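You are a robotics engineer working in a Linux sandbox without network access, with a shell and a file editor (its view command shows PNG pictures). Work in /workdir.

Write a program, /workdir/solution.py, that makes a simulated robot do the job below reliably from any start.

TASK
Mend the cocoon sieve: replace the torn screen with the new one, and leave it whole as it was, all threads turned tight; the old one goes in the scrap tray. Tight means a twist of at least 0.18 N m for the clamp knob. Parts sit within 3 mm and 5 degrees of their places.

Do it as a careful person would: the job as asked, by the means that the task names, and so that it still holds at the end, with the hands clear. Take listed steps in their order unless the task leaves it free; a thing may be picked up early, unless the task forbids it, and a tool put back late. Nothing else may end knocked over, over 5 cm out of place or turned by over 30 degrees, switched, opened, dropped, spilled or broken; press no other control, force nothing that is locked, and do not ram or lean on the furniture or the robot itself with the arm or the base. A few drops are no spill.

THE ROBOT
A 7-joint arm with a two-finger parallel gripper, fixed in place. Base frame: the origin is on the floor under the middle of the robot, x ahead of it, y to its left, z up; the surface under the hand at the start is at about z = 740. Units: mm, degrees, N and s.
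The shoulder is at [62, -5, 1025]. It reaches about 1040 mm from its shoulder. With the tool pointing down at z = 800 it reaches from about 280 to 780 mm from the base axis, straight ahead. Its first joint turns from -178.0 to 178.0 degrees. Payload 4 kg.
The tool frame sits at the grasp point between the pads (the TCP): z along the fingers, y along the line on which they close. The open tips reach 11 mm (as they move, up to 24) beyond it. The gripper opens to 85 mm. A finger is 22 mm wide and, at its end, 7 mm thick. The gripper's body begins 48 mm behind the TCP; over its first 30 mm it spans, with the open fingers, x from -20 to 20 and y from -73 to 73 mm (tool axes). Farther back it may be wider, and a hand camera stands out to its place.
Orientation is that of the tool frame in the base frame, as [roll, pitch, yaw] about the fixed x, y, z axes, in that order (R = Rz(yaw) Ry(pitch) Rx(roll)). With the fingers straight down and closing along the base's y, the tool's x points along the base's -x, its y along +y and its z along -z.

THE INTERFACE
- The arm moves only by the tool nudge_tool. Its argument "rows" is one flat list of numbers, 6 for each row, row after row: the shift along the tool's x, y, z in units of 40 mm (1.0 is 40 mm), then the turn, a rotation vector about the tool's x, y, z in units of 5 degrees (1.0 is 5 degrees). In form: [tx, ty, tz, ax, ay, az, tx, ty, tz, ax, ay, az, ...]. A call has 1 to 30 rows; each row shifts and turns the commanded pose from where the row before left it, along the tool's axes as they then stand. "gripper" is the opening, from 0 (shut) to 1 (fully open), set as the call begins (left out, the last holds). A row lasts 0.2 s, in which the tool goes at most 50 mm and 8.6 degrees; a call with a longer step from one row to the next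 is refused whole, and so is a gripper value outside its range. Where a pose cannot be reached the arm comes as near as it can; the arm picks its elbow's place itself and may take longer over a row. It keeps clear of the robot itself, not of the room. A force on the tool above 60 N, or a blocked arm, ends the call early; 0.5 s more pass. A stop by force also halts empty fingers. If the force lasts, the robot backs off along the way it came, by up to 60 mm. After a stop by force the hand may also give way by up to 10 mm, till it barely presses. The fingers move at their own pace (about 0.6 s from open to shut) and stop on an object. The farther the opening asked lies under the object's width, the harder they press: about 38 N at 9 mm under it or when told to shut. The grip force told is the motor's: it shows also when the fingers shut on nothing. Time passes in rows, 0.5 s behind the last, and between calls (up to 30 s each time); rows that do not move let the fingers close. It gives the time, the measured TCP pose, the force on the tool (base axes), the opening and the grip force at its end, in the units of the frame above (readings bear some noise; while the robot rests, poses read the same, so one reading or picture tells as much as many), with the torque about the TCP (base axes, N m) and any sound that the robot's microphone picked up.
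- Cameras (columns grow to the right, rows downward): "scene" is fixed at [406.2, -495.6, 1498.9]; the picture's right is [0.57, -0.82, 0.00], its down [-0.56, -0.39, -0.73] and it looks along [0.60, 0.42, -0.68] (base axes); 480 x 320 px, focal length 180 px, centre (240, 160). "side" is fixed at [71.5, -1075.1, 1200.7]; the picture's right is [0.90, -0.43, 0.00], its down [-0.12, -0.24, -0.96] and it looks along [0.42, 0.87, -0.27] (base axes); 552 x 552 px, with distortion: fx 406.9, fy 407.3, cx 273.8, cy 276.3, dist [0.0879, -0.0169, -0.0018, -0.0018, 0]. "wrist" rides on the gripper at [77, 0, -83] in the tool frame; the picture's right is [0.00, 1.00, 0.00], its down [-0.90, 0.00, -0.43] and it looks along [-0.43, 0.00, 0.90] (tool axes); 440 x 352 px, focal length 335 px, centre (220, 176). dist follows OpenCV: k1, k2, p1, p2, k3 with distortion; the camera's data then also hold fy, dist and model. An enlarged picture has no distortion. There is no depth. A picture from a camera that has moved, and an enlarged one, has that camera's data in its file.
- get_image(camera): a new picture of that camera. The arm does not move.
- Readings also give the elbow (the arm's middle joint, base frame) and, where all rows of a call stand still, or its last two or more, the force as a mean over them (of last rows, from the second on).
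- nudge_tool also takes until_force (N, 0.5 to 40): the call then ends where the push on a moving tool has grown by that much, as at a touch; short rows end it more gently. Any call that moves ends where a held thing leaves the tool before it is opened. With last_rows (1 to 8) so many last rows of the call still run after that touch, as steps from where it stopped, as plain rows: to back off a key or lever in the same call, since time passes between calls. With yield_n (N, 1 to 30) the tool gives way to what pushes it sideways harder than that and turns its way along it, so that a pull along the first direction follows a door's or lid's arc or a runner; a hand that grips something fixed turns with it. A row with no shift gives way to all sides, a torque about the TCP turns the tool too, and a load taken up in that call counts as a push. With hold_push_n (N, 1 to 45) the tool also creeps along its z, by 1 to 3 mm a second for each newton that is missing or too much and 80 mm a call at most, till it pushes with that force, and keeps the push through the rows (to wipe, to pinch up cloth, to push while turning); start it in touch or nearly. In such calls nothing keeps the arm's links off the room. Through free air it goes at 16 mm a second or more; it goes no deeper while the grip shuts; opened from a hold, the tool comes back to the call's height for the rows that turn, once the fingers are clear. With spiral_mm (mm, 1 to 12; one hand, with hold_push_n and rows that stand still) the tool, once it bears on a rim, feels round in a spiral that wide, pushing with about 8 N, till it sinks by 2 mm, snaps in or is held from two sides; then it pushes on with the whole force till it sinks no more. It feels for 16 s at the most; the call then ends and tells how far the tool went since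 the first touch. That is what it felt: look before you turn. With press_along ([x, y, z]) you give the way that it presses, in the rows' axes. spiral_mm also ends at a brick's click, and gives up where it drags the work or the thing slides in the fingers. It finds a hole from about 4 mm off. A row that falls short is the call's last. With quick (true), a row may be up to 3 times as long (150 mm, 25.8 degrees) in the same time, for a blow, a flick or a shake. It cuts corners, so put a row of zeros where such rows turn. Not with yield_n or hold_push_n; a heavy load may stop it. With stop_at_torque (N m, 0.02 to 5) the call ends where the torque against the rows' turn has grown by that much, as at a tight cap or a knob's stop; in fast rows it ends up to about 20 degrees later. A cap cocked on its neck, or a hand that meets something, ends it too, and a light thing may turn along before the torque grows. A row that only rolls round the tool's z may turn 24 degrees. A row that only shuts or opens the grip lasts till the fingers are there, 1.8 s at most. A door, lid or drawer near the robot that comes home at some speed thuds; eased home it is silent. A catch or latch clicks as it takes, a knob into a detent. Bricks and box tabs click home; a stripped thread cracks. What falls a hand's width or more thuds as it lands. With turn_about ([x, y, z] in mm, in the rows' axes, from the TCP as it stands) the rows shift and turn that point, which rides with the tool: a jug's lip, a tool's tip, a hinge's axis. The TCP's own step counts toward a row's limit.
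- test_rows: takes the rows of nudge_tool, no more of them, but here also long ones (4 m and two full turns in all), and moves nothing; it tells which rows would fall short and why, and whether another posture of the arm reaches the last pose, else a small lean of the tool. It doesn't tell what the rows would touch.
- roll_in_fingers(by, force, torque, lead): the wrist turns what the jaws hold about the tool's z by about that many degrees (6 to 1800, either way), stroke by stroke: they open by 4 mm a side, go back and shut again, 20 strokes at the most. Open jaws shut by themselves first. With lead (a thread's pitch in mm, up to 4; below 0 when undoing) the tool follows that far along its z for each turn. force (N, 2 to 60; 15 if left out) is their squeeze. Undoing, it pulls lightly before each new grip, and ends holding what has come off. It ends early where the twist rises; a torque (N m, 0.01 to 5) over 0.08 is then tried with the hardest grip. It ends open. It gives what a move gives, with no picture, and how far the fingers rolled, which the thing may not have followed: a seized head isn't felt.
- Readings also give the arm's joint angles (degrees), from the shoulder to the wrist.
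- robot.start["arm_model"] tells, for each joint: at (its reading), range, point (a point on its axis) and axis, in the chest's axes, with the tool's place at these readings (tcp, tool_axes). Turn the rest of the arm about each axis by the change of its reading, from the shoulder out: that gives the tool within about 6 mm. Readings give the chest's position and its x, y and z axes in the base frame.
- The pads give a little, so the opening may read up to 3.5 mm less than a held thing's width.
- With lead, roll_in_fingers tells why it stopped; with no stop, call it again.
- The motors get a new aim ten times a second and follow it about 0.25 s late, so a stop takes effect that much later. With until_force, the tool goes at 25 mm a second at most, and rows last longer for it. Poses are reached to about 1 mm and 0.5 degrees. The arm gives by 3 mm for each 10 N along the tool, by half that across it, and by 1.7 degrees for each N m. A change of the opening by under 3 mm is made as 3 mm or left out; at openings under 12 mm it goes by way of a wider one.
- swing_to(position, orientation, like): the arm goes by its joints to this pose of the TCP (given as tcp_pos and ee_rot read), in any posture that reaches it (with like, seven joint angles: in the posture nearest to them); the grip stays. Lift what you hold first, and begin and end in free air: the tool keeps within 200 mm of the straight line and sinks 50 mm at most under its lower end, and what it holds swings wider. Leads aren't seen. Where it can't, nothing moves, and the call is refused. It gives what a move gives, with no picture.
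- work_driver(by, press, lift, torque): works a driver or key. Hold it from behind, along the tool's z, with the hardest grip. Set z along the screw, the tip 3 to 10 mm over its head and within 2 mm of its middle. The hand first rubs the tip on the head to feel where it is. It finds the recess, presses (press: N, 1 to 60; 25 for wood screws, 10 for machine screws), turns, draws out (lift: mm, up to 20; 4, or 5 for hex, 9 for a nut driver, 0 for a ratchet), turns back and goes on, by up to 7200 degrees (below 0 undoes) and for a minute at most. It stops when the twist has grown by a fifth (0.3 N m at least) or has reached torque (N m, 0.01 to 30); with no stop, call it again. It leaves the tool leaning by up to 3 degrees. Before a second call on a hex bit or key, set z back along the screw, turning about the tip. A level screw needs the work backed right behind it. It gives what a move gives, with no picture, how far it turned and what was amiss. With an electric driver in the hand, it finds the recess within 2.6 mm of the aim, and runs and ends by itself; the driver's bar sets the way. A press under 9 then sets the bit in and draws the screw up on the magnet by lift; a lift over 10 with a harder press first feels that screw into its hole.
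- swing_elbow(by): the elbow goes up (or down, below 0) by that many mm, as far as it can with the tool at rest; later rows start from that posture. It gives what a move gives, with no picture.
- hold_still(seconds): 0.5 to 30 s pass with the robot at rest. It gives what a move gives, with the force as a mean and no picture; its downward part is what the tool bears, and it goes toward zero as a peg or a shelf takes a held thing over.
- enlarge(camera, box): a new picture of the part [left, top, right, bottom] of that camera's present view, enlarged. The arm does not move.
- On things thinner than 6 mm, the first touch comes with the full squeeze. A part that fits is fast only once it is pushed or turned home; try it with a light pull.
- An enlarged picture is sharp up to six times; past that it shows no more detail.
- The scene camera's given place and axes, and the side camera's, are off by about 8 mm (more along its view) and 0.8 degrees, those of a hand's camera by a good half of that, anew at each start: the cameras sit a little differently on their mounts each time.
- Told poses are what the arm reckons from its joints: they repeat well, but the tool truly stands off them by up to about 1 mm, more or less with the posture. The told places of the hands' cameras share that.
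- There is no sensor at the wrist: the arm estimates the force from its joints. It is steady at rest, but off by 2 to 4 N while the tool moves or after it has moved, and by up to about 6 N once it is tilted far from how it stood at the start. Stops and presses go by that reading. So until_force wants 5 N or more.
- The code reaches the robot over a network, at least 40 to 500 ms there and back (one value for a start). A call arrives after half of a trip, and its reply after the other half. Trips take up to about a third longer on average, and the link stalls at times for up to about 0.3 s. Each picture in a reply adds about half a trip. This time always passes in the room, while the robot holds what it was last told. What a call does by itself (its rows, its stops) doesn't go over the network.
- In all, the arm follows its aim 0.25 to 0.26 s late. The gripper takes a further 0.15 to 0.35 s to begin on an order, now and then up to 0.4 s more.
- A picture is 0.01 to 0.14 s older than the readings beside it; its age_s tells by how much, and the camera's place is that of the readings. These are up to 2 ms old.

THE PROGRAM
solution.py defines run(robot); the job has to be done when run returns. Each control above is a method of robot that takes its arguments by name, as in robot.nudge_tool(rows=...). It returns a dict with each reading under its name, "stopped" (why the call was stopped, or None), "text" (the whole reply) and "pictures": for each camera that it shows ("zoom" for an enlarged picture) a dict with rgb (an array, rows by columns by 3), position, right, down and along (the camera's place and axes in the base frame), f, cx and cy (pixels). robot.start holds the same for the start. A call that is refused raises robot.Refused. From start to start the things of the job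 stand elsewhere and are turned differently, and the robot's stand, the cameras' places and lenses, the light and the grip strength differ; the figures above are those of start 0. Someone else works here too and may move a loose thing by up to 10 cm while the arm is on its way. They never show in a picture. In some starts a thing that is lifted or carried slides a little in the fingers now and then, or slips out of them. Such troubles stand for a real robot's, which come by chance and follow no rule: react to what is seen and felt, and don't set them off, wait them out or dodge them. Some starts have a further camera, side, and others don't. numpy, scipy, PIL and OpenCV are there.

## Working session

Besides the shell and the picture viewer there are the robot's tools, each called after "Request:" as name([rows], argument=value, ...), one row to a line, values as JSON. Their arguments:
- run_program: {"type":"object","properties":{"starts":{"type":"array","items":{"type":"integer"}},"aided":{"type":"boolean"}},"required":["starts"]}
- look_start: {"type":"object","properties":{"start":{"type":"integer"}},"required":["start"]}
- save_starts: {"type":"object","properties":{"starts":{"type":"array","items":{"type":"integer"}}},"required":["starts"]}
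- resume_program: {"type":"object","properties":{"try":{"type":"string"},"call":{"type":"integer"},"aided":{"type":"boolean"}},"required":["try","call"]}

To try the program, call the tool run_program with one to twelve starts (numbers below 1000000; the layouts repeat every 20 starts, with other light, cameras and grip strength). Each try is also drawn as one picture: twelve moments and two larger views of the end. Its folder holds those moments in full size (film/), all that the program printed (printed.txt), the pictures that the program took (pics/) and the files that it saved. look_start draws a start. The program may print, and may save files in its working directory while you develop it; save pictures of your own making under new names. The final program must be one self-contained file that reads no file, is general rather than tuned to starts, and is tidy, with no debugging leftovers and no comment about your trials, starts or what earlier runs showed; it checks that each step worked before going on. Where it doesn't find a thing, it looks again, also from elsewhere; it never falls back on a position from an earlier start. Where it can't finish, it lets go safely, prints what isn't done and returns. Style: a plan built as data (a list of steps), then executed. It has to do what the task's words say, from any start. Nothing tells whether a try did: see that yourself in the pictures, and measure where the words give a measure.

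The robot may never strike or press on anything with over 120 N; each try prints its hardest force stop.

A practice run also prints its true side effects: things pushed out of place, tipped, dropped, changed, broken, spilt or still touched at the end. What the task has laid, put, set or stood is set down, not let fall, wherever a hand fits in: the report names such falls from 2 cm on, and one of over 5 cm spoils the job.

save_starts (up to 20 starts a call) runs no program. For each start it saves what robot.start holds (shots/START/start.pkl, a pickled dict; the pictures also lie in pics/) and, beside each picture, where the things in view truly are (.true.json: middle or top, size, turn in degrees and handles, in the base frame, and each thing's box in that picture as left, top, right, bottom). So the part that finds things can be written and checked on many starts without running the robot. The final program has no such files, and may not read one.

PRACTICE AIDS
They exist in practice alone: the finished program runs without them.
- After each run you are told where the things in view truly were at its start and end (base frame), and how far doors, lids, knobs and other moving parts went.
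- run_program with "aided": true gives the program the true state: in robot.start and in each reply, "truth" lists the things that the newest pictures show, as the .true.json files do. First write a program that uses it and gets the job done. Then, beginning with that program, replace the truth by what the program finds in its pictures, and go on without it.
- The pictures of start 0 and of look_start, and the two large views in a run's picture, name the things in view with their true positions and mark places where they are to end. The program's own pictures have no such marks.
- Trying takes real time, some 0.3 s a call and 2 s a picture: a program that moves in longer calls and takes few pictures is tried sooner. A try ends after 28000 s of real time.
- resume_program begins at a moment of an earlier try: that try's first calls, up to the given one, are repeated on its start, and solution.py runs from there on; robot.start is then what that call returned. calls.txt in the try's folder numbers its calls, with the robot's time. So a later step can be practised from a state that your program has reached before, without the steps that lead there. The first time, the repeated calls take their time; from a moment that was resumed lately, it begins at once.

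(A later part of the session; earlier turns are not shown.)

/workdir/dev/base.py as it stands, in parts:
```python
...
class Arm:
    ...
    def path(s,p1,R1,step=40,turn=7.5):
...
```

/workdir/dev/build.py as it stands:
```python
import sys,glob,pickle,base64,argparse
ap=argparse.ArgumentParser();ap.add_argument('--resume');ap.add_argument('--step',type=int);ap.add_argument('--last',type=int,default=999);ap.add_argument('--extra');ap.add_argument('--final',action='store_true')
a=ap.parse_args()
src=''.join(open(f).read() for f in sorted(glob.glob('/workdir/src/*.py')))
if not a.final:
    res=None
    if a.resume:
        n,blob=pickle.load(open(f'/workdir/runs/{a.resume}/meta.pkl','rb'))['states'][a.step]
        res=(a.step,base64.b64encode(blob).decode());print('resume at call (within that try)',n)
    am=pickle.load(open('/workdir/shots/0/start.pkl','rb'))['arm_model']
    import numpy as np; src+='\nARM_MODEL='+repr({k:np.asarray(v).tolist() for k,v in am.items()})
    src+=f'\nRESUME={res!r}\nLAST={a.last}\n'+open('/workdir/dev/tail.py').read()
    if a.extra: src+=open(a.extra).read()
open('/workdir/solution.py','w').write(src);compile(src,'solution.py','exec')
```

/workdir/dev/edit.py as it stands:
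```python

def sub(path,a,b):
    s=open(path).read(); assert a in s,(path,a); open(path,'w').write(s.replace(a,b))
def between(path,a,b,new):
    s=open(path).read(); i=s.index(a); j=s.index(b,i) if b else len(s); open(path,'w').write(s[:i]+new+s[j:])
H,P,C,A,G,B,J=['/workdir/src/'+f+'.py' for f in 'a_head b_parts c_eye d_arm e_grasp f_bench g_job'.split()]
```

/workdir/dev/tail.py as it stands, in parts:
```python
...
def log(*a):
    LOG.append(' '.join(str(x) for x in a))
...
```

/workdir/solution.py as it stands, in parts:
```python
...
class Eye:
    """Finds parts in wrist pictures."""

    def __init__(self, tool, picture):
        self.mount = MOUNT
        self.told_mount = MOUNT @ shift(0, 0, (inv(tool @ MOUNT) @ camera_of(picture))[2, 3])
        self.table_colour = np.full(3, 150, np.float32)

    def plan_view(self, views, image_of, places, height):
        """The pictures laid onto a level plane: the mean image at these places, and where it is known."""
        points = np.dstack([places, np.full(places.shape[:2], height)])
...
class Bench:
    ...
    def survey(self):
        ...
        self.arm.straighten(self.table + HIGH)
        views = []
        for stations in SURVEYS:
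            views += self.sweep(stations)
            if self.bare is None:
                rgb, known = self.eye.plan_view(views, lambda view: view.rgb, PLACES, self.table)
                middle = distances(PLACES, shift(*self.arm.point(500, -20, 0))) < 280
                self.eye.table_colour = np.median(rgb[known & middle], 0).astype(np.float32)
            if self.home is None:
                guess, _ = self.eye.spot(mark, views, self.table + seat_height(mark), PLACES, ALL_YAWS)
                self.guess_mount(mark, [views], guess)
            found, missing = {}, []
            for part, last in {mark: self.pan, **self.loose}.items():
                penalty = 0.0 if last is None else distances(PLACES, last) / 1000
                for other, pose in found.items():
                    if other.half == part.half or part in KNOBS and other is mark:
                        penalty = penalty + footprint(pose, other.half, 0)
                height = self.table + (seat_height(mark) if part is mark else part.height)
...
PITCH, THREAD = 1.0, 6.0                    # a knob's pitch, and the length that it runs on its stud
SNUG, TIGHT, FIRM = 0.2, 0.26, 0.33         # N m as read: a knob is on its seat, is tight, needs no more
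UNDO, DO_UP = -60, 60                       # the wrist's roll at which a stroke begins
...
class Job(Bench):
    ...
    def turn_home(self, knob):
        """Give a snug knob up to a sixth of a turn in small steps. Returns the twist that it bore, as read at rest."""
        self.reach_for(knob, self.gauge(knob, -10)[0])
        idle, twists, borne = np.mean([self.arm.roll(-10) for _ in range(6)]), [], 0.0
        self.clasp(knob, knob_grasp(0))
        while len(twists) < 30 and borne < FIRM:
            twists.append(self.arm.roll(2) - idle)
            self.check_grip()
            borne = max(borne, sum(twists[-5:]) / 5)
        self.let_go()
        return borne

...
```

```bash
cd /workdir && python3 - <<'EOF'
import glob,re,numpy as np
np.set_printoptions(precision=2,suppress=True,linewidth=250)
for f in sorted(glob.glob('runs/04[129]_*/log.txt')+glob.glob('runs/050_*/log.txt')+glob.glob('runs/039_*/log.txt')):
    idle=[];tw=[];post=[];pre=[];k=0;xy=[]
    for l in open(f):
        m=re.search(r' M \[([^\]]*)\] w ([\d.]+)',l)
        if m and 'turn_home' in l:
            z=float(m[1].split(',')[2]); tag=l.split()[2]
            if tag.startswith('turn_home'): (idle if float(m[2])>35 else tw).append(z)
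            elif tag.startswith('let_go'): post.append(z)
            elif tag.startswith(('reach_for','clasp')): pre.append(z)
        if 'borne' in l:
            i=np.mean(idle+post+pre[:2]); t=np.array(tw)-i
            if len(tw)>=22 or t[-4:].mean()<0.3: print(f[5:17],k,len(tw),l.split()[-1],'last4 %.2f'%t[-4:].mean(),np.array([t[j:j+3].mean() for j in range(0,len(t),3)]))
            idle=[];tw=[];post=[];pre=[];k+=1
EOF
```

```text
039_start92/ 0 24 0.35 last4 0.41 [ 0.14  0.09 -0.01 -0.02  0.15  0.3   0.28  0.44]
039_start99/ 0 24 0.35 last4 0.38 [0.17 0.17 0.28 0.23 0.13 0.33 0.34 0.36]
041_start205 0 5 0.34 last4 0.29 [0.26 0.33]
041_start210 0 23 0.35 last4 0.34 [0.13 0.12 0.28 0.18 0.21 0.2  0.27 0.46]
042_start213 0 25 0.34 last4 0.46 [0.13 0.15 0.26 0.27 0.28 0.25 0.22 0.47 0.42]
049_start216 0 30 0.28 last4 0.28 [0.22 0.14 0.16 0.22 0.26 0.31 0.32 0.29 0.2  0.31]
049_start300 0 28 0.37 last4 0.37 [0.15 0.17 0.16 0.21 0.1  0.21 0.3  0.33 0.33 0.51]
049_start325 0 23 0.40 last4 0.39 [0.12 0.15 0.12 0.15 0.36 0.18 0.45 0.33]
050_start220 0 27 0.35 last4 0.36 [ 0.18  0.1  -0.02  0.19  0.34  0.23  0.23  0.34  0.34]
050_start221 0 25 0.35 last4 0.36 [0.12 0.2  0.21 0.1  0.16 0.26 0.27 0.37 0.35]
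050_start231 0 22 0.35 last4 0.38 [0.14 0.21 0.11 0.19 0.37 0.23 0.35 0.47]
050_start306 0 10 0.34 last4 0.28 [0.13 0.12 0.26 0.35]
```

```bash
cd /workdir && cp -r src src_050 && python3 - <<'EOF'
import sys; sys.path.insert(0,'dev')
from edit import *
def rep(path, old, new):
    s=open(path).read(); assert s.count(old)==1,(path,old,s.count(old)); open(path,'w').write(s.replace(old,new))
rep(J,"0.2, 0.26, 0.33 ","0.2, 0.29, 0.33 ")
rep(J,"up to a sixth of a turn in small steps","up to a quarter turn in small steps")
rep(J,"while len(twists) < 30 and","while len(twists) < 45 and")
rep(B,"""            if self.home is None:
                guess""","""            if self.home is None:       # the camera is not calibrated yet
                guess""")
rep(C,'''    """Finds parts in wrist pictures."""
''','''    """Finds parts in wrist pictures. It keeps the camera's true mount apart from the one that the robot tells."""
''')
EOF
python3 dev/build.py --final; awk 'length>120{print FNR": "length}' solution.py; grep -n -i -E "start[s ]|trial|debug|todo|truth|open\(|pickle|log\(" solution.py | cut -c1-150; sed -n '/^PITCH/,/^TRIES/p;/def turn_home/,/def wiggle_down/p' solution.py; cp solution.py final_a.py
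```

```text
87:    return np.c_[start + along * way / length, np.tile([way[1], -way[0]] / length, (len(along), 1))]
356:            def residuals(trial):
357:                placed = pose @ nudged(trial * give)
358:                return np.concatenate([softened(edges.misses(placed), span / 3) for edges in found] + [trial])
376:        def residuals(trial):
377:            mount, frame, *slack = map(nudged, (trial * give).reshape(-1, 6))
380:                for edges, play in zip(found, slack)] + [trial])
1081:        """Bring a knob from the table to the start of its thread."""
1092:        start = shift(0, 0, THREAD) @ self.over_knob(knob, DO_UP) @ inv(self.in_hand @ self.grasp.tool)
PITCH, THREAD = 1.0, 6.0                    # a knob's pitch, and the length that it runs on its stud
SNUG, TIGHT, FIRM = 0.2, 0.29, 0.33         # N m as read: a knob is on its seat, is tight, needs no more
UNDO, DO_UP = -60, 60                       # the wrist's roll at which a stroke begins
TRIES = 6
    def turn_home(self, knob):
        """Give a snug knob up to a quarter turn in small steps. Returns the twist that it bore, as read at rest."""
        self.reach_for(knob, self.gauge(knob, -10)[0])
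        idle, twists, borne = np.mean([self.arm.roll(-10) for _ in range(6)]), [], 0.0
        self.clasp(knob, knob_grasp(0))
        while len(twists) < 45 and borne < FIRM:
            twists.append(self.arm.roll(2) - idle)
            self.check_grip()
            borne = max(borne, sum(twists[-5:]) / 5)
        self.let_go()
        return borne

    def tighten(self, knob):
        """Tighten a knob. The other has to be on, or the screens would tip instead of being clamped."""
        for _ in range(3):
            if knob in self.fitted and self.turn_home(knob) > TIGHT:
                return
            self.screw_on(knob)
        raise Trouble(f"the {knob.name} does not come tight")

    # ---- screens

    def wiggle_down(self, tool, depth):
```

```bash
cd /workdir && ls && wc solution.py && cmp solution.py final_a.py && python3 -c "import ast;ast.parse(open('solution.py').read())" && sed -n 1,200p solution.py
```

```text
dev
final_a.py
m_scene0.png
m_scene1.png
m_side0.png
m_side1.png
mont.py
pics
runs
shots
solution.py
src
src_036
src_041
src_042
src_049
src_050
start0
summ.py
v.png
 1311  7413 61085 solution.py
"""Mend the cocoon sieve: swap its torn screen for the new one and clamp it up again.

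Lengths are in mm and angles in degrees. Poses are 4 x 4 matrices in the base frame.
A part's own frame sits in the middle of its top face, with x along its length.
"""
from contextlib import suppress
from dataclasses import dataclass
from functools import cached_property
from typing import Callable

import cv2
import numpy as np
from scipy.optimize import least_squares
from scipy.spatial.transform import Rotation

inv = np.linalg.inv
norm = np.linalg.norm


class Trouble(Exception):
    """A step did not work."""


# ---------------------------------------------------------------- geometry

def shift(x=0.0, y=0.0, z=0.0):
    pose = np.eye(4)
    pose[:3, 3] = x, y, z
    return pose


def turn(axis, angle):
    pose = np.eye(4)
    pose[:3, :3] = Rotation.from_euler(axis, angle, degrees=True).as_matrix()
    return pose


def flat(x, y, z, yaw):
    return shift(x, y, z) @ turn("z", yaw)


def nudged(change):
    """The pose for a shift and a rotation vector."""
    pose = shift(*change[:3])
    pose[:3, :3] = Rotation.from_rotvec(change[3:], degrees=True).as_matrix()
    return pose


def change_of(pose):
    """The shift and the rotation vector of a pose."""
    return np.r_[pose[:3, 3], Rotation.from_matrix(pose[:3, :3]).as_rotvec(degrees=True)]


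def carry(pose, points):
    return np.asarray(points, float) @ pose[:3, :3].T + pose[:3, 3]


def yaw_of(pose):
    return np.degrees(np.arctan2(pose[1, 0], pose[0, 0]))


def wrap(angle, period=360.0):
    return (angle + period / 2) % period - period / 2


def grid(*axes):
    return np.stack(np.meshgrid(*axes, indexing="ij"), -1)


# ---------------------------------------------------------------- the parts

TABLE = 740.0
BODY_X, BODY_Y, WALL = 80.0, 55.0, 8.0      # half length, half width and wall of a screen
LUG_X, LUG_Y = 104.0, 14.0
STUD_X, HOLE_R = 93.0, 3.75
STUD_TOP, STUD_PIN = 138.0, 12.0            # heights count from the table; a stud ends in a thinner, threaded pin
PAN_TOP, PAN_WALL, PLATE_X, PLATE_Y = 44.0, 4.0, 107.0, 59.0
KNOB_R, KNOB_RIM = 14.0, 9.0                # radius and thickness of a knob's knurled disc
TRAY_X, TRAY_Y, TRAY_FLOOR = 135.0, 85.0, 4.0


def line(start, end, spacing=3.0):
    """Rows of x, y and the normal to the right of the way along a straight edge."""
    start, way = np.array(start, float), np.subtract(end, start)
    length = norm(way)
    along = np.linspace(1.5, length - 1.5, max(2, int(length / spacing)))[:, None]
    return np.c_[start + along * way / length, np.tile([way[1], -way[0]] / length, (len(along), 1))]


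def circle(x, radius, count, outward=1.0):
    angle = np.linspace(0, 2 * np.pi, count, endpoint=False)
    ray = np.c_[np.cos(angle), np.sin(angle)]
    return np.c_[radius * ray + [x, 0], outward * ray]


def both_ends(*edges):
    half = np.vstack(edges)
    return np.vstack([half, -half])


def box_edges(x, y, corner):
    return both_ends(line((x, corner - y), (x, y - corner)), line((x - corner, y), (corner - x, y)))


def inner_edges(wall):
    x, y = BODY_X - wall, BODY_Y - wall
    return both_ends(line((-x, y), (x, y)), line((x, y), (x, -y), 2))


def ring_edges(corner=6.0):
    return np.vstack([inner_edges(WALL), both_ends(
        line((BODY_X - corner, BODY_Y), (corner - BODY_X, BODY_Y)),
        line((BODY_X, corner - BODY_Y), (BODY_X, -LUG_Y), 2), line((BODY_X, LUG_Y), (BODY_X, BODY_Y - corner), 2),
        line((BODY_X, -LUG_Y), (LUG_X, -LUG_Y), 2), line((LUG_X, LUG_Y), (BODY_X, LUG_Y), 2),
        line((LUG_X, -LUG_Y), (LUG_X, LUG_Y), 2), circle(STUD_X, HOLE_R, 12, -1.0))])


@dataclass(frozen=True, eq=False)
class Part:
    name: str
    height: float
    tint: Callable          # how much a colour is the part's own, with the table as (1, 1, 1)
    contrast: float         # the least by which its tint stands out from what is round it
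    edges: np.ndarray
    boxes: list             # what it fills: half lengths, half widths and the heights of their tops
    least_score: float = 0.5    # the share of its outline that has to show in a look over the table
    tolerance: float = 1.0      # pixels by which an edge may be off in a close look

    @cached_property
    def half(self):
        return tuple(np.max(self.boxes, 0)[:2])


def ring(name, height, tint, contrast):
    return Part(name, height, tint, contrast, ring_edges(), [(BODY_X, BODY_Y, 0), (LUG_X, LUG_Y, 0)], 0.4)


def knob(name):
    knurl = circle(0, KNOB_R + 0.2, 48)
    return Part(name, 15.0, red, 0.2, knurl, [(KNOB_R, KNOB_R, 0)])


def red(r, g, b):
    return r - np.maximum(g, b)


def dark(r, g, b):
    return 1 - np.minimum((r + g + b) / 3, 1.1)


FRAME = ring("clamp frame", 16.0, lambda r, g, b: np.minimum(np.minimum(r, g), b), 0.12)
YELLOW = ring("yellow screen", 22.0, lambda r, g, b: np.minimum(r, g) - b, 0.15)
GREEN = ring("green screen", 22.0, lambda r, g, b: g - np.maximum(r, b), 0.1)
TORN = ring("torn screen", 22.0, lambda r, g, b: b - r, 0.1)
NEW = ring("new screen", 22.0, lambda r, g, b: b - r, 0.15)
KNOBS = knob("first clamp knob"), knob("second clamp knob")
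PAN = Part("sieve pan", PAN_TOP, lambda r, g, b: (r + g + b) / 3, 0.25, inner_edges(PAN_WALL), [(PLATE_X, PLATE_Y, 0)])
PLATE = Part("sieve pan", 4.0, dark, 0.15, box_edges(PLATE_X, PLATE_Y, 8), PAN.boxes, 0.6)
TRAY = Part("scrap tray", 35.0, dark, 0.2, box_edges(TRAY_X, TRAY_Y, 15), [(TRAY_X, TRAY_Y, 0)], tolerance=2.0)
KNOB_PAIR = Part("sieve", 15.0, red, 0.3, both_ends(circle(STUD_X, KNOB_R, 32)),
                 [(BODY_X, BODY_Y, 0), (PLATE_X, LUG_Y, 0), (PLATE_X, PLATE_Y, 1 - STUD_TOP)], 0.56)
SCREENS = TORN, GREEN, YELLOW, FRAME        # as they are stacked, from the pan up


def seat_height(part):
    """Height over the table of a part's top face in the finished sieve."""
    if part is PLATE:
        return part.height
    count = {PAN: 0, NEW: 1, TORN: 1, GREEN: 2, YELLOW: 3}.get(part, 4)
    return PAN_TOP + sum(one.height for one in SCREENS[:count]) + part.height * (part in (*KNOBS, KNOB_PAIR))


# ---------------------------------------------------------------- seeing

MOUNT = shift(77.0, 0.0, -82.6) @ turn("y", -25.5) @ turn("z", 90)     # the wrist camera, as designed
MOUNTS = [MOUNT @ shift(0, 0, depth) for depth in range(-25, 26, 5)]    # its place is least sure along its view


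def tip_reach(opening):
    """How far the finger tips stand beyond the TCP."""
    return np.interp(opening, [0, 25, 45, 65, 85], [24.0, 23.5, 21.5, 17.5, 11.0])


def camera_of(picture):
    """The pose that is told for a picture's camera."""
    pose = shift(*picture["position"])
    pose[:3, :3] = Rotation.from_matrix(np.c_[picture["right"], picture["down"], picture["along"]]).as_matrix()
    return pose


class View:
    """A picture of the wrist camera, with the pose of the tool that it was taken from."""

    def __init__(self, eye, picture, opening):
        self.eye, self.opening = eye, opening
        self.rgb = np.asarray(picture["rgb"], np.float32)
        self.focal, self.centre = picture["f"], np.array([picture["cx"], picture["cy"]]) - 0.5
        self.tool = camera_of(picture) @ inv(eye.told_mount)
        self.mask_fingers()
```

Request:
run_program(starts=[100,101,102,103,104,105,106,107,108,109,110,111])

```text
start 100: the program ran to its end; ended at 1545 s after 419 calls; force stops 0; side effects: none; picture: runs/051_start100/film.png
truly, at the start (base frame, mm): sieve pan middle [373.0, 46.0, 809.0], turned -151.0 degrees; new screen middle [642.0, -361.0, 751.0], turned -86.0 degrees; green screen middle [373.0, 46.0, 817.0], turned -151.0 degrees; yellow screen middle [373.0, 46.0, 839.0], turned -151.0 degrees; clamp frame middle [373.0, 46.0, 858.0], turned -151.0 degrees; clamp knob middle [454.0, 92.0, 873.0], turned -151.0 degrees; clamp knob middle [292.0, 1.0, 873.0], turned -151.0 degrees; torn screen middle [373.0, 46.0, 795.0], turned -151.0 degrees; scrap tray top [626.0, 6.0, 744.0], turned -99.0 degrees; scrap tray middle [626.0, 6.0, 757.0], turned -99.0 degrees
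truly, at the end (base frame, mm): sieve pan middle [372.0, 46.0, 809.0], turned -151.0 degrees; new screen middle [372.0, 46.0, 795.0], turned -151.0 degrees; green screen middle [372.0, 46.0, 817.0], turned -151.0 degrees; yellow screen middle [372.0, 46.0, 839.0], turned -151.0 degrees; clamp frame middle [371.0, 46.0, 858.0], turned -151.0 degrees; clamp knob middle [453.0, 91.0, 873.0], turned 93.0 degrees; clamp knob middle [290.0, 2.0, 873.0], turned 99.0 degrees; torn screen middle [626.0, 6.0, 755.0], turned -99.0 degrees; scrap tray top [626.0, 6.0, 744.0], turned -99.0 degrees; scrap tray middle [626.0, 6.0, 757.0], turned -99.0 degrees
The sieve is mended.

start 101: the program ran to its end; ended at 1518 s after 425 calls; force stops 0; side effects: none; picture: runs/051_start101/film.png
truly, at the start (base frame, mm): sieve pan middle [663.0, -157.0, 809.0], turned 173.0 degrees; new screen middle [738.0, -347.0, 751.0], turned -85.0 degrees; green screen middle [663.0, -157.0, 817.0], turned 173.0 degrees; yellow screen middle [663.0, -157.0, 839.0], turned 173.0 degrees; clamp frame middle [663.0, -157.0, 858.0], turned 173.0 degrees; clamp knob middle [755.0, -169.0, 873.0], turned 173.0 degrees; clamp knob middle [570.0, -145.0, 873.0], turned 173.0 degrees; torn screen middle [663.0, -157.0, 795.0], turned 173.0 degrees; scrap tray top [715.0, 128.0, 744.0], turned -85.0 degrees; scrap tray middle [715.0, 128.0, 757.0], turned -85.0 degrees
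truly, at the end (base frame, mm): sieve pan middle [662.0, -157.0, 809.0], turned 172.0 degrees; new screen middle [662.0, -157.0, 795.0], turned 172.0 degrees; green screen middle [663.0, -157.0, 817.0], turned 172.0 degrees; yellow screen middle [662.0, -157.0, 839.0], turned 172.0 degrees; clamp frame middle [661.0, -156.0, 858.0], turned 172.0 degrees; clamp knob middle [754.0, -170.0, 873.0], turned -130.0 degrees; clamp knob middle [570.0, -143.0, 873.0], turned 46.0 degrees; torn screen middle [715.0, 127.0, 755.0], turned -84.0 degrees; scrap tray top [715.0, 128.0, 744.0], turned -85.0 degrees; scrap tray middle [715.0, 128.0, 757.0], turned -85.0 degrees
The sieve is mended.

start 102: the program ran to its end; ended at 1507 s after 409 calls; force stops 0; side effects: none; picture: runs/051_start102/film.png
truly, at the start (base frame, mm): sieve pan middle [543.0, -275.0, 809.0], turned -164.0 degrees; new screen middle [745.0, -567.0, 751.0], turned -98.0 degrees; green screen middle [543.0, -275.0, 817.0], turned -164.0 degrees; yellow screen middle [543.0, -275.0, 839.0], turned -164.0 degrees; clamp frame middle [543.0, -275.0, 858.0], turned -164.0 degrees; clamp knob middle [632.0, -249.0, 873.0], turned -164.0 degrees; clamp knob middle [453.0, -300.0, 873.0], turned -164.0 degrees; torn screen middle [543.0, -275.0, 795.0], turned -164.0 degrees; scrap tray top [653.0, 71.0, 744.0], turned -108.0 degrees
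truly, at the end (base frame, mm): sieve pan middle [543.0, -274.0, 809.0], turned -165.0 degrees; new screen middle [544.0, -274.0, 795.0], turned -164.0 degrees; green screen middle [542.0, -274.0, 817.0], turned -164.0 degrees; yellow screen middle [544.0, -273.0, 839.0], turned -164.0 degrees; clamp frame middle [542.0, -273.0, 858.0], turned -164.0 degrees; clamp knob middle [633.0, -249.0, 873.0], turned 121.0 degrees; clamp knob middle [453.0, -298.0, 873.0], turned -109.0 degrees; torn screen middle [654.0, 71.0, 755.0], turned -107.0 degrees; scrap tray top [653.0, 71.0, 744.0], turned -108.0 degrees
The sieve is mended.

start 103: the program ran to its end; ended at 1549 s after 435 calls; force stops 0; side effects: none; picture: runs/051_start103/film.png
truly, at the start (base frame, mm): sieve pan middle [464.0, -22.0, 809.0], turned -177.0 degrees; new screen middle [698.0, -537.0, 751.0], turned -90.0 degrees; green screen middle [464.0, -22.0, 817.0], turned -177.0 degrees; yellow screen middle [464.0, -22.0, 839.0], turned -177.0 degrees; clamp frame middle [464.0, -22.0, 858.0], turned -177.0 degrees; clamp knob middle [557.0, -17.0, 873.0], turned -177.0 degrees; clamp knob middle [371.0, -27.0, 873.0], turned -177.0 degrees; torn screen middle [464.0, -22.0, 795.0], turned -177.0 degrees; scrap tray top [710.0, -4.0, 744.0], turned -86.0 degrees
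truly, at the end (base frame, mm): sieve pan middle [464.0, -22.0, 809.0], turned -177.0 degrees; new screen middle [464.0, -22.0, 795.0], turned -177.0 degrees; green screen middle [465.0, -22.0, 817.0], turned -177.0 degrees; yellow screen middle [465.0, -22.0, 839.0], turned -177.0 degrees; clamp frame middle [463.0, -21.0, 858.0], turned -177.0 degrees; clamp knob middle [557.0, -17.0, 873.0], turned -146.0 degrees; clamp knob middle [371.0, -27.0, 873.0], turned 78.0 degrees; torn screen middle [710.0, -7.0, 755.0], turned -87.0 degrees; scrap tray top [710.0, -4.0, 744.0], turned -86.0 degrees
The sieve is mended.

start 104: the program ran to its end; ended at 1683 s after 454 calls; force stops 0; side effects: none; picture: runs/051_start104/film.png
truly, at the start (base frame, mm): sieve pan middle [552.0, 131.0, 809.0], turned 170.0 degrees; new screen middle [739.0, -338.0, 751.0], turned -103.0 degrees; green screen middle [552.0, 131.0, 817.0], turned 170.0 degrees; yellow screen middle [552.0, 131.0, 839.0], turned 170.0 degrees; clamp frame middle [552.0, 131.0, 858.0], turned 170.0 degrees; clamp knob middle [644.0, 116.0, 873.0], turned 170.0 degrees; clamp knob middle [461.0, 147.0, 873.0], turned 170.0 degrees; torn screen middle [552.0, 131.0, 795.0], turned 170.0 degrees; scrap tray top [782.0, 130.0, 744.0], turned -90.0 degrees
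truly, at the end (base frame, mm): sieve pan middle [552.0, 131.0, 809.0], turned 169.0 degrees; new screen middle [551.0, 132.0, 795.0], turned 169.0 degrees; green screen middle [552.0, 131.0, 817.0], turned 169.0 degrees; yellow screen middle [553.0, 132.0, 839.0], turned 169.0 degrees; clamp frame middle [551.0, 132.0, 858.0], turned 169.0 degrees; clamp knob middle [644.0, 114.0, 873.0], turned -127.0 degrees; clamp knob middle [461.0, 148.0, 873.0], turned -35.0 degrees; torn screen middle [782.0, 131.0, 755.0], turned 89.0 degrees; scrap tray top [782.0, 130.0, 744.0], turned -90.0 degrees; scrap tray middle [782.0, 130.0, 757.0], turned -90.0 degrees
Trouble: the fingers missed the torn screen.
The sieve is mended.

start 105: the program ran to its end; ended at 1588 s after 445 calls; force stops 0; side effects: none; picture: runs/051_start105/film.png
truly, at the start (base frame, mm): sieve pan middle [460.0, -119.0, 809.0], turned -172.0 degrees; new screen middle [693.0, -477.0, 751.0], turned -91.0 degrees; green screen middle [460.0, -119.0, 817.0], turned -172.0 degrees; yellow screen middle [460.0, -119.0, 839.0], turned -172.0 degrees; clamp frame middle [460.0, -119.0, 858.0], turned -172.0 degrees; clamp knob middle [552.0, -107.0, 873.0], turned -172.0 degrees; clamp knob middle [368.0, -132.0, 873.0], turned -172.0 degrees; torn screen middle [460.0, -119.0, 795.0], turned -172.0 degrees; scrap tray top [683.0, -14.0, 744.0], turned -89.0 degrees
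truly, at the end (base frame, mm): sieve pan middle [460.0, -119.0, 809.0], turned -173.0 degrees; new screen middle [460.0, -119.0, 795.0], turned -173.0 degrees; green screen middle [460.0, -119.0, 817.0], turned -173.0 degrees; yellow screen middle [460.0, -119.0, 839.0], turned -173.0 degrees; clamp frame middle [459.0, -119.0, 858.0], turned -173.0 degrees; clamp knob middle [552.0, -108.0, 873.0], turned -108.0 degrees; clamp knob middle [367.0, -130.0, 873.0], turned 56.0 degrees; torn screen middle [685.0, -17.0, 755.0], turned -89.0 degrees; scrap tray top [683.0, -14.0, 744.0], turned -89.0 degrees; scrap tray middle [683.0, -14.0, 757.0], turned -89.0 degrees
Trouble: the new screen has slid in the fingers.
The sieve is mended.

start 106: the program ran to its end; ended at 1607 s after 432 calls; force stops 0; side effects: none; picture: runs/051_start106/film.png
truly, at the start (base frame, mm): sieve pan middle [494.0, -147.0, 809.0], turned -147.0 degrees; new screen middle [768.0, -472.0, 751.0], turned -91.0 degrees; green screen middle [494.0, -147.0, 817.0], turned -147.0 degrees; yellow screen middle [494.0, -147.0, 839.0], turned -147.0 degrees; clamp frame middle [494.0, -147.0, 858.0], turned -147.0 degrees; clamp knob middle [572.0, -97.0, 873.0], turned -147.0 degrees; clamp knob middle [415.0, -198.0, 873.0], turned -147.0 degrees; torn screen middle [494.0, -147.0, 795.0], turned -147.0 degrees; scrap tray top [755.0, 32.0, 744.0], turned -105.0 degrees
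truly, at the end (base frame, mm): sieve pan middle [493.0, -148.0, 809.0], turned -147.0 degrees; new screen middle [492.0, -148.0, 795.0], turned -147.0 degrees; green screen middle [494.0, -148.0, 817.0], turned -147.0 degrees; yellow screen middle [494.0, -147.0, 839.0], turned -147.0 degrees; clamp frame middle [492.0, -148.0, 858.0], turned -147.0 degrees; clamp knob middle [571.0, -97.0, 873.0], turned 104.0 degrees; clamp knob middle [415.0, -199.0, 873.0], turned -64.0 degrees; torn screen middle [755.0, 32.0, 755.0], turned -105.0 degrees; scrap tray top [755.0, 32.0, 744.0], turned -105.0 degrees
Trouble: the yellow screen sticks on the studs.
The sieve is mended.

start 107: the program ran to its end; ended at 1595 s after 384 calls; force stops 0; side effects: none; picture: runs/051_start107/film.png
truly, at the start (base frame, mm): sieve pan middle [563.0, 51.0, 809.0], turned -171.0 degrees; new screen middle [814.0, -463.0, 751.0], turned -97.0 degrees; green screen middle [563.0, 51.0, 817.0], turned -171.0 degrees; yellow screen middle [563.0, 51.0, 839.0], turned -171.0 degrees; clamp frame middle [563.0, 51.0, 858.0], turned -171.0 degrees; clamp knob middle [655.0, 66.0, 873.0], turned -171.0 degrees; clamp knob middle [471.0, 37.0, 873.0], turned -171.0 degrees; torn screen middle [563.0, 51.0, 795.0], turned -171.0 degrees; scrap tray top [800.0, 102.0, 744.0], turned -86.0 degrees
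truly, at the end (base frame, mm): sieve pan middle [563.0, 52.0, 809.0], turned -171.0 degrees; new screen middle [563.0, 52.0, 795.0], turned -171.0 degrees; green screen middle [563.0, 51.0, 817.0], turned -171.0 degrees; yellow screen middle [564.0, 52.0, 839.0], turned -171.0 degrees; clamp frame middle [564.0, 52.0, 858.0], turned -170.0 degrees; clamp knob middle [655.0, 67.0, 873.0], turned -107.0 degrees; clamp knob middle [471.0, 37.0, 873.0], turned -108.0 degrees; torn screen middle [799.0, 102.0, 755.0], turned -86.0 degrees; scrap tray top [800.0, 102.0, 744.0], turned -86.0 degrees; scrap tray middle [800.0, 102.0, 757.0], turned -86.0 degrees
The sieve is mended.

start 108: the program ran to its end; ended at 1560 s after 413 calls; force stops 0; side effects: none; picture: runs/051_start108/film.png
truly, at the start (base frame, mm): sieve pan middle [495.0, -49.0, 809.0], turned 167.0 degrees; new screen middle [741.0, -483.0, 751.0], turned -90.0 degrees; green screen middle [495.0, -49.0, 817.0], turned 167.0 degrees; yellow screen middle [495.0, -49.0, 839.0], turned 167.0 degrees; clamp frame middle [495.0, -49.0, 858.0], turned 167.0 degrees; clamp knob middle [586.0, -70.0, 873.0], turned 167.0 degrees; clamp knob middle [404.0, -28.0, 873.0], turned 167.0 degrees; torn screen middle [495.0, -49.0, 795.0], turned 167.0 degrees; scrap tray top [745.0, -84.0, 744.0], turned -102.0 degrees
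truly, at the end (base frame, mm): sieve pan middle [495.0, -48.0, 809.0], turned 166.0 degrees; new screen middle [495.0, -49.0, 795.0], turned 166.0 degrees; green screen middle [495.0, -48.0, 817.0], turned 166.0 degrees; yellow screen middle [495.0, -49.0, 839.0], turned 166.0 degrees; clamp frame middle [494.0, -48.0, 858.0], turned 166.0 degrees; clamp knob middle [585.0, -70.0, 873.0], turned 48.0 degrees; clamp knob middle [404.0, -26.0, 873.0], turned -136.0 degrees; torn screen middle [745.0, -85.0, 755.0], turned -102.0 degrees; scrap tray top [745.0, -84.0, 744.0], turned -102.0 degrees; scrap tray middle [745.0, -84.0, 757.0], turned -102.0 degrees
The sieve is mended.

start 109: the program ran to its end; ended at 1592 s after 428 calls; force stops 0; side effects: none; picture: runs/051_start109/film.png
truly, at the start (base frame, mm): sieve pan middle [438.0, 37.0, 809.0], turned -144.0 degrees; new screen middle [724.0, -408.0, 751.0], turned -93.0 degrees; green screen middle [438.0, 37.0, 817.0], turned -144.0 degrees; yellow screen middle [438.0, 37.0, 839.0], turned -144.0 degrees; clamp frame middle [438.0, 37.0, 858.0], turned -144.0 degrees; clamp knob middle [513.0, 92.0, 873.0], turned -144.0 degrees; clamp knob middle [363.0, -18.0, 873.0], turned -144.0 degrees; torn screen middle [438.0, 37.0, 795.0], turned -144.0 degrees; scrap tray top [710.0, 148.0, 744.0], turned -86.0 degrees; scrap tray middle [710.0, 148.0, 757.0], turned -86.0 degrees
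truly, at the end (base frame, mm): sieve pan middle [437.0, 36.0, 809.0], turned -145.0 degrees; new screen middle [437.0, 36.0, 795.0], turned -145.0 degrees; green screen middle [436.0, 36.0, 817.0], turned -145.0 degrees; yellow screen middle [437.0, 36.0, 839.0], turned -145.0 degrees; clamp frame middle [436.0, 36.0, 858.0], turned -145.0 degrees; clamp knob middle [512.0, 90.0, 873.0], turned -92.0 degrees; clamp knob middle [361.0, -17.0, 873.0], turned 88.0 degrees; torn screen middle [710.0, 148.0, 755.0], turned -86.0 degrees; scrap tray top [710.0, 148.0, 744.0], turned -86.0 degrees
The sieve is mended.

start 110: the program ran to its end; ended at 1653 s after 400 calls; force stops 0; side effects: none; picture: runs/051_start110/film.png
truly, at the start (base frame, mm): sieve pan middle [544.0, -287.0, 809.0], turned 135.0 degrees; new screen middle [625.0, -535.0, 751.0], turned -85.0 degrees; green screen middle [544.0, -287.0, 817.0], turned 135.0 degrees; yellow screen middle [544.0, -287.0, 839.0], turned 135.0 degrees; clamp frame middle [544.0, -287.0, 858.0], turned 135.0 degrees; clamp knob middle [609.0, -353.0, 873.0], turned 135.0 degrees; clamp knob middle [478.0, -221.0, 873.0], turned 135.0 degrees; torn screen middle [544.0, -287.0, 795.0], turned 135.0 degrees; scrap tray top [618.0, 53.0, 744.0], turned -100.0 degrees
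truly, at the end (base frame, mm): sieve pan middle [544.0, -286.0, 809.0], turned 135.0 degrees; new screen middle [544.0, -287.0, 795.0], turned 135.0 degrees; green screen middle [544.0, -287.0, 817.0], turned 136.0 degrees; yellow screen middle [544.0, -287.0, 839.0], turned 136.0 degrees; clamp frame middle [543.0, -286.0, 858.0], turned 136.0 degrees; clamp knob middle [610.0, -352.0, 873.0], turned -137.0 degrees; clamp knob middle [477.0, -221.0, 873.0], turned 21.0 degrees; torn screen middle [617.0, 54.0, 755.0], turned -100.0 degrees; scrap tray top [618.0, 53.0, 744.0], turned -100.0 degrees; scrap tray middle [618.0, 53.0, 757.0], turned -100.0 degrees; aerator leaflet middle [889.0, -65.0, 873.0], turned -90.0 degrees
The sieve is mended.

start 111: the program ran to its end; ended at 1565 s after 484 calls; force stops 0; side effects: none; picture: runs/051_start111/film.png
truly, at the start (base frame, mm): sieve pan middle [690.0, -298.0, 809.0], turned 177.0 degrees; new screen middle [846.0, -588.0, 751.0], turned -98.0 degrees; green screen middle [690.0, -298.0, 817.0], turned 177.0 degrees; yellow screen middle [690.0, -298.0, 839.0], turned 177.0 degrees; clamp frame middle [690.0, -298.0, 858.0], turned 177.0 degrees; clamp knob middle [783.0, -303.0, 873.0], turned 177.0 degrees; clamp knob middle [597.0, -292.0, 873.0], turned 177.0 degrees; torn screen middle [690.0, -298.0, 795.0], turned 177.0 degrees; scrap tray top [740.0, -1.0, 744.0], turned -111.0 degrees
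truly, at the end (base frame, mm): sieve pan middle [588.0, -248.0, 809.0], turned 177.0 degrees; new screen middle [588.0, -248.0, 795.0], turned 177.0 degrees; green screen middle [589.0, -249.0, 817.0], turned 177.0 degrees; yellow screen middle [589.0, -248.0, 839.0], turned 177.0 degrees; clamp frame middle [587.0, -248.0, 858.0], turned 177.0 degrees; clamp knob middle [681.0, -252.0, 873.0], turned -144.0 degrees; clamp knob middle [530.0, -263.0, 841.0], turned 149.0 degrees; torn screen middle [739.0, -2.0, 755.0], turned -111.0 degrees; scrap tray middle [740.0, -1.0, 757.0], turned -111.0 degrees
Trouble: the yellow screen does not lift.
Trouble: the torn screen does not lift.
Trouble: the second clamp knob has left the fingers.
Trouble: the arm fell short of its goal.
Trouble: the arm fell short of its goal.
Trouble: the arm fell short of its goal.
Trouble: the arm fell short of its goal.
Trouble: the arm fell short of its goal.
Not done: screw on second clamp knob, tighten second clamp knob, tighten first clamp knob, put back, stand clear
```

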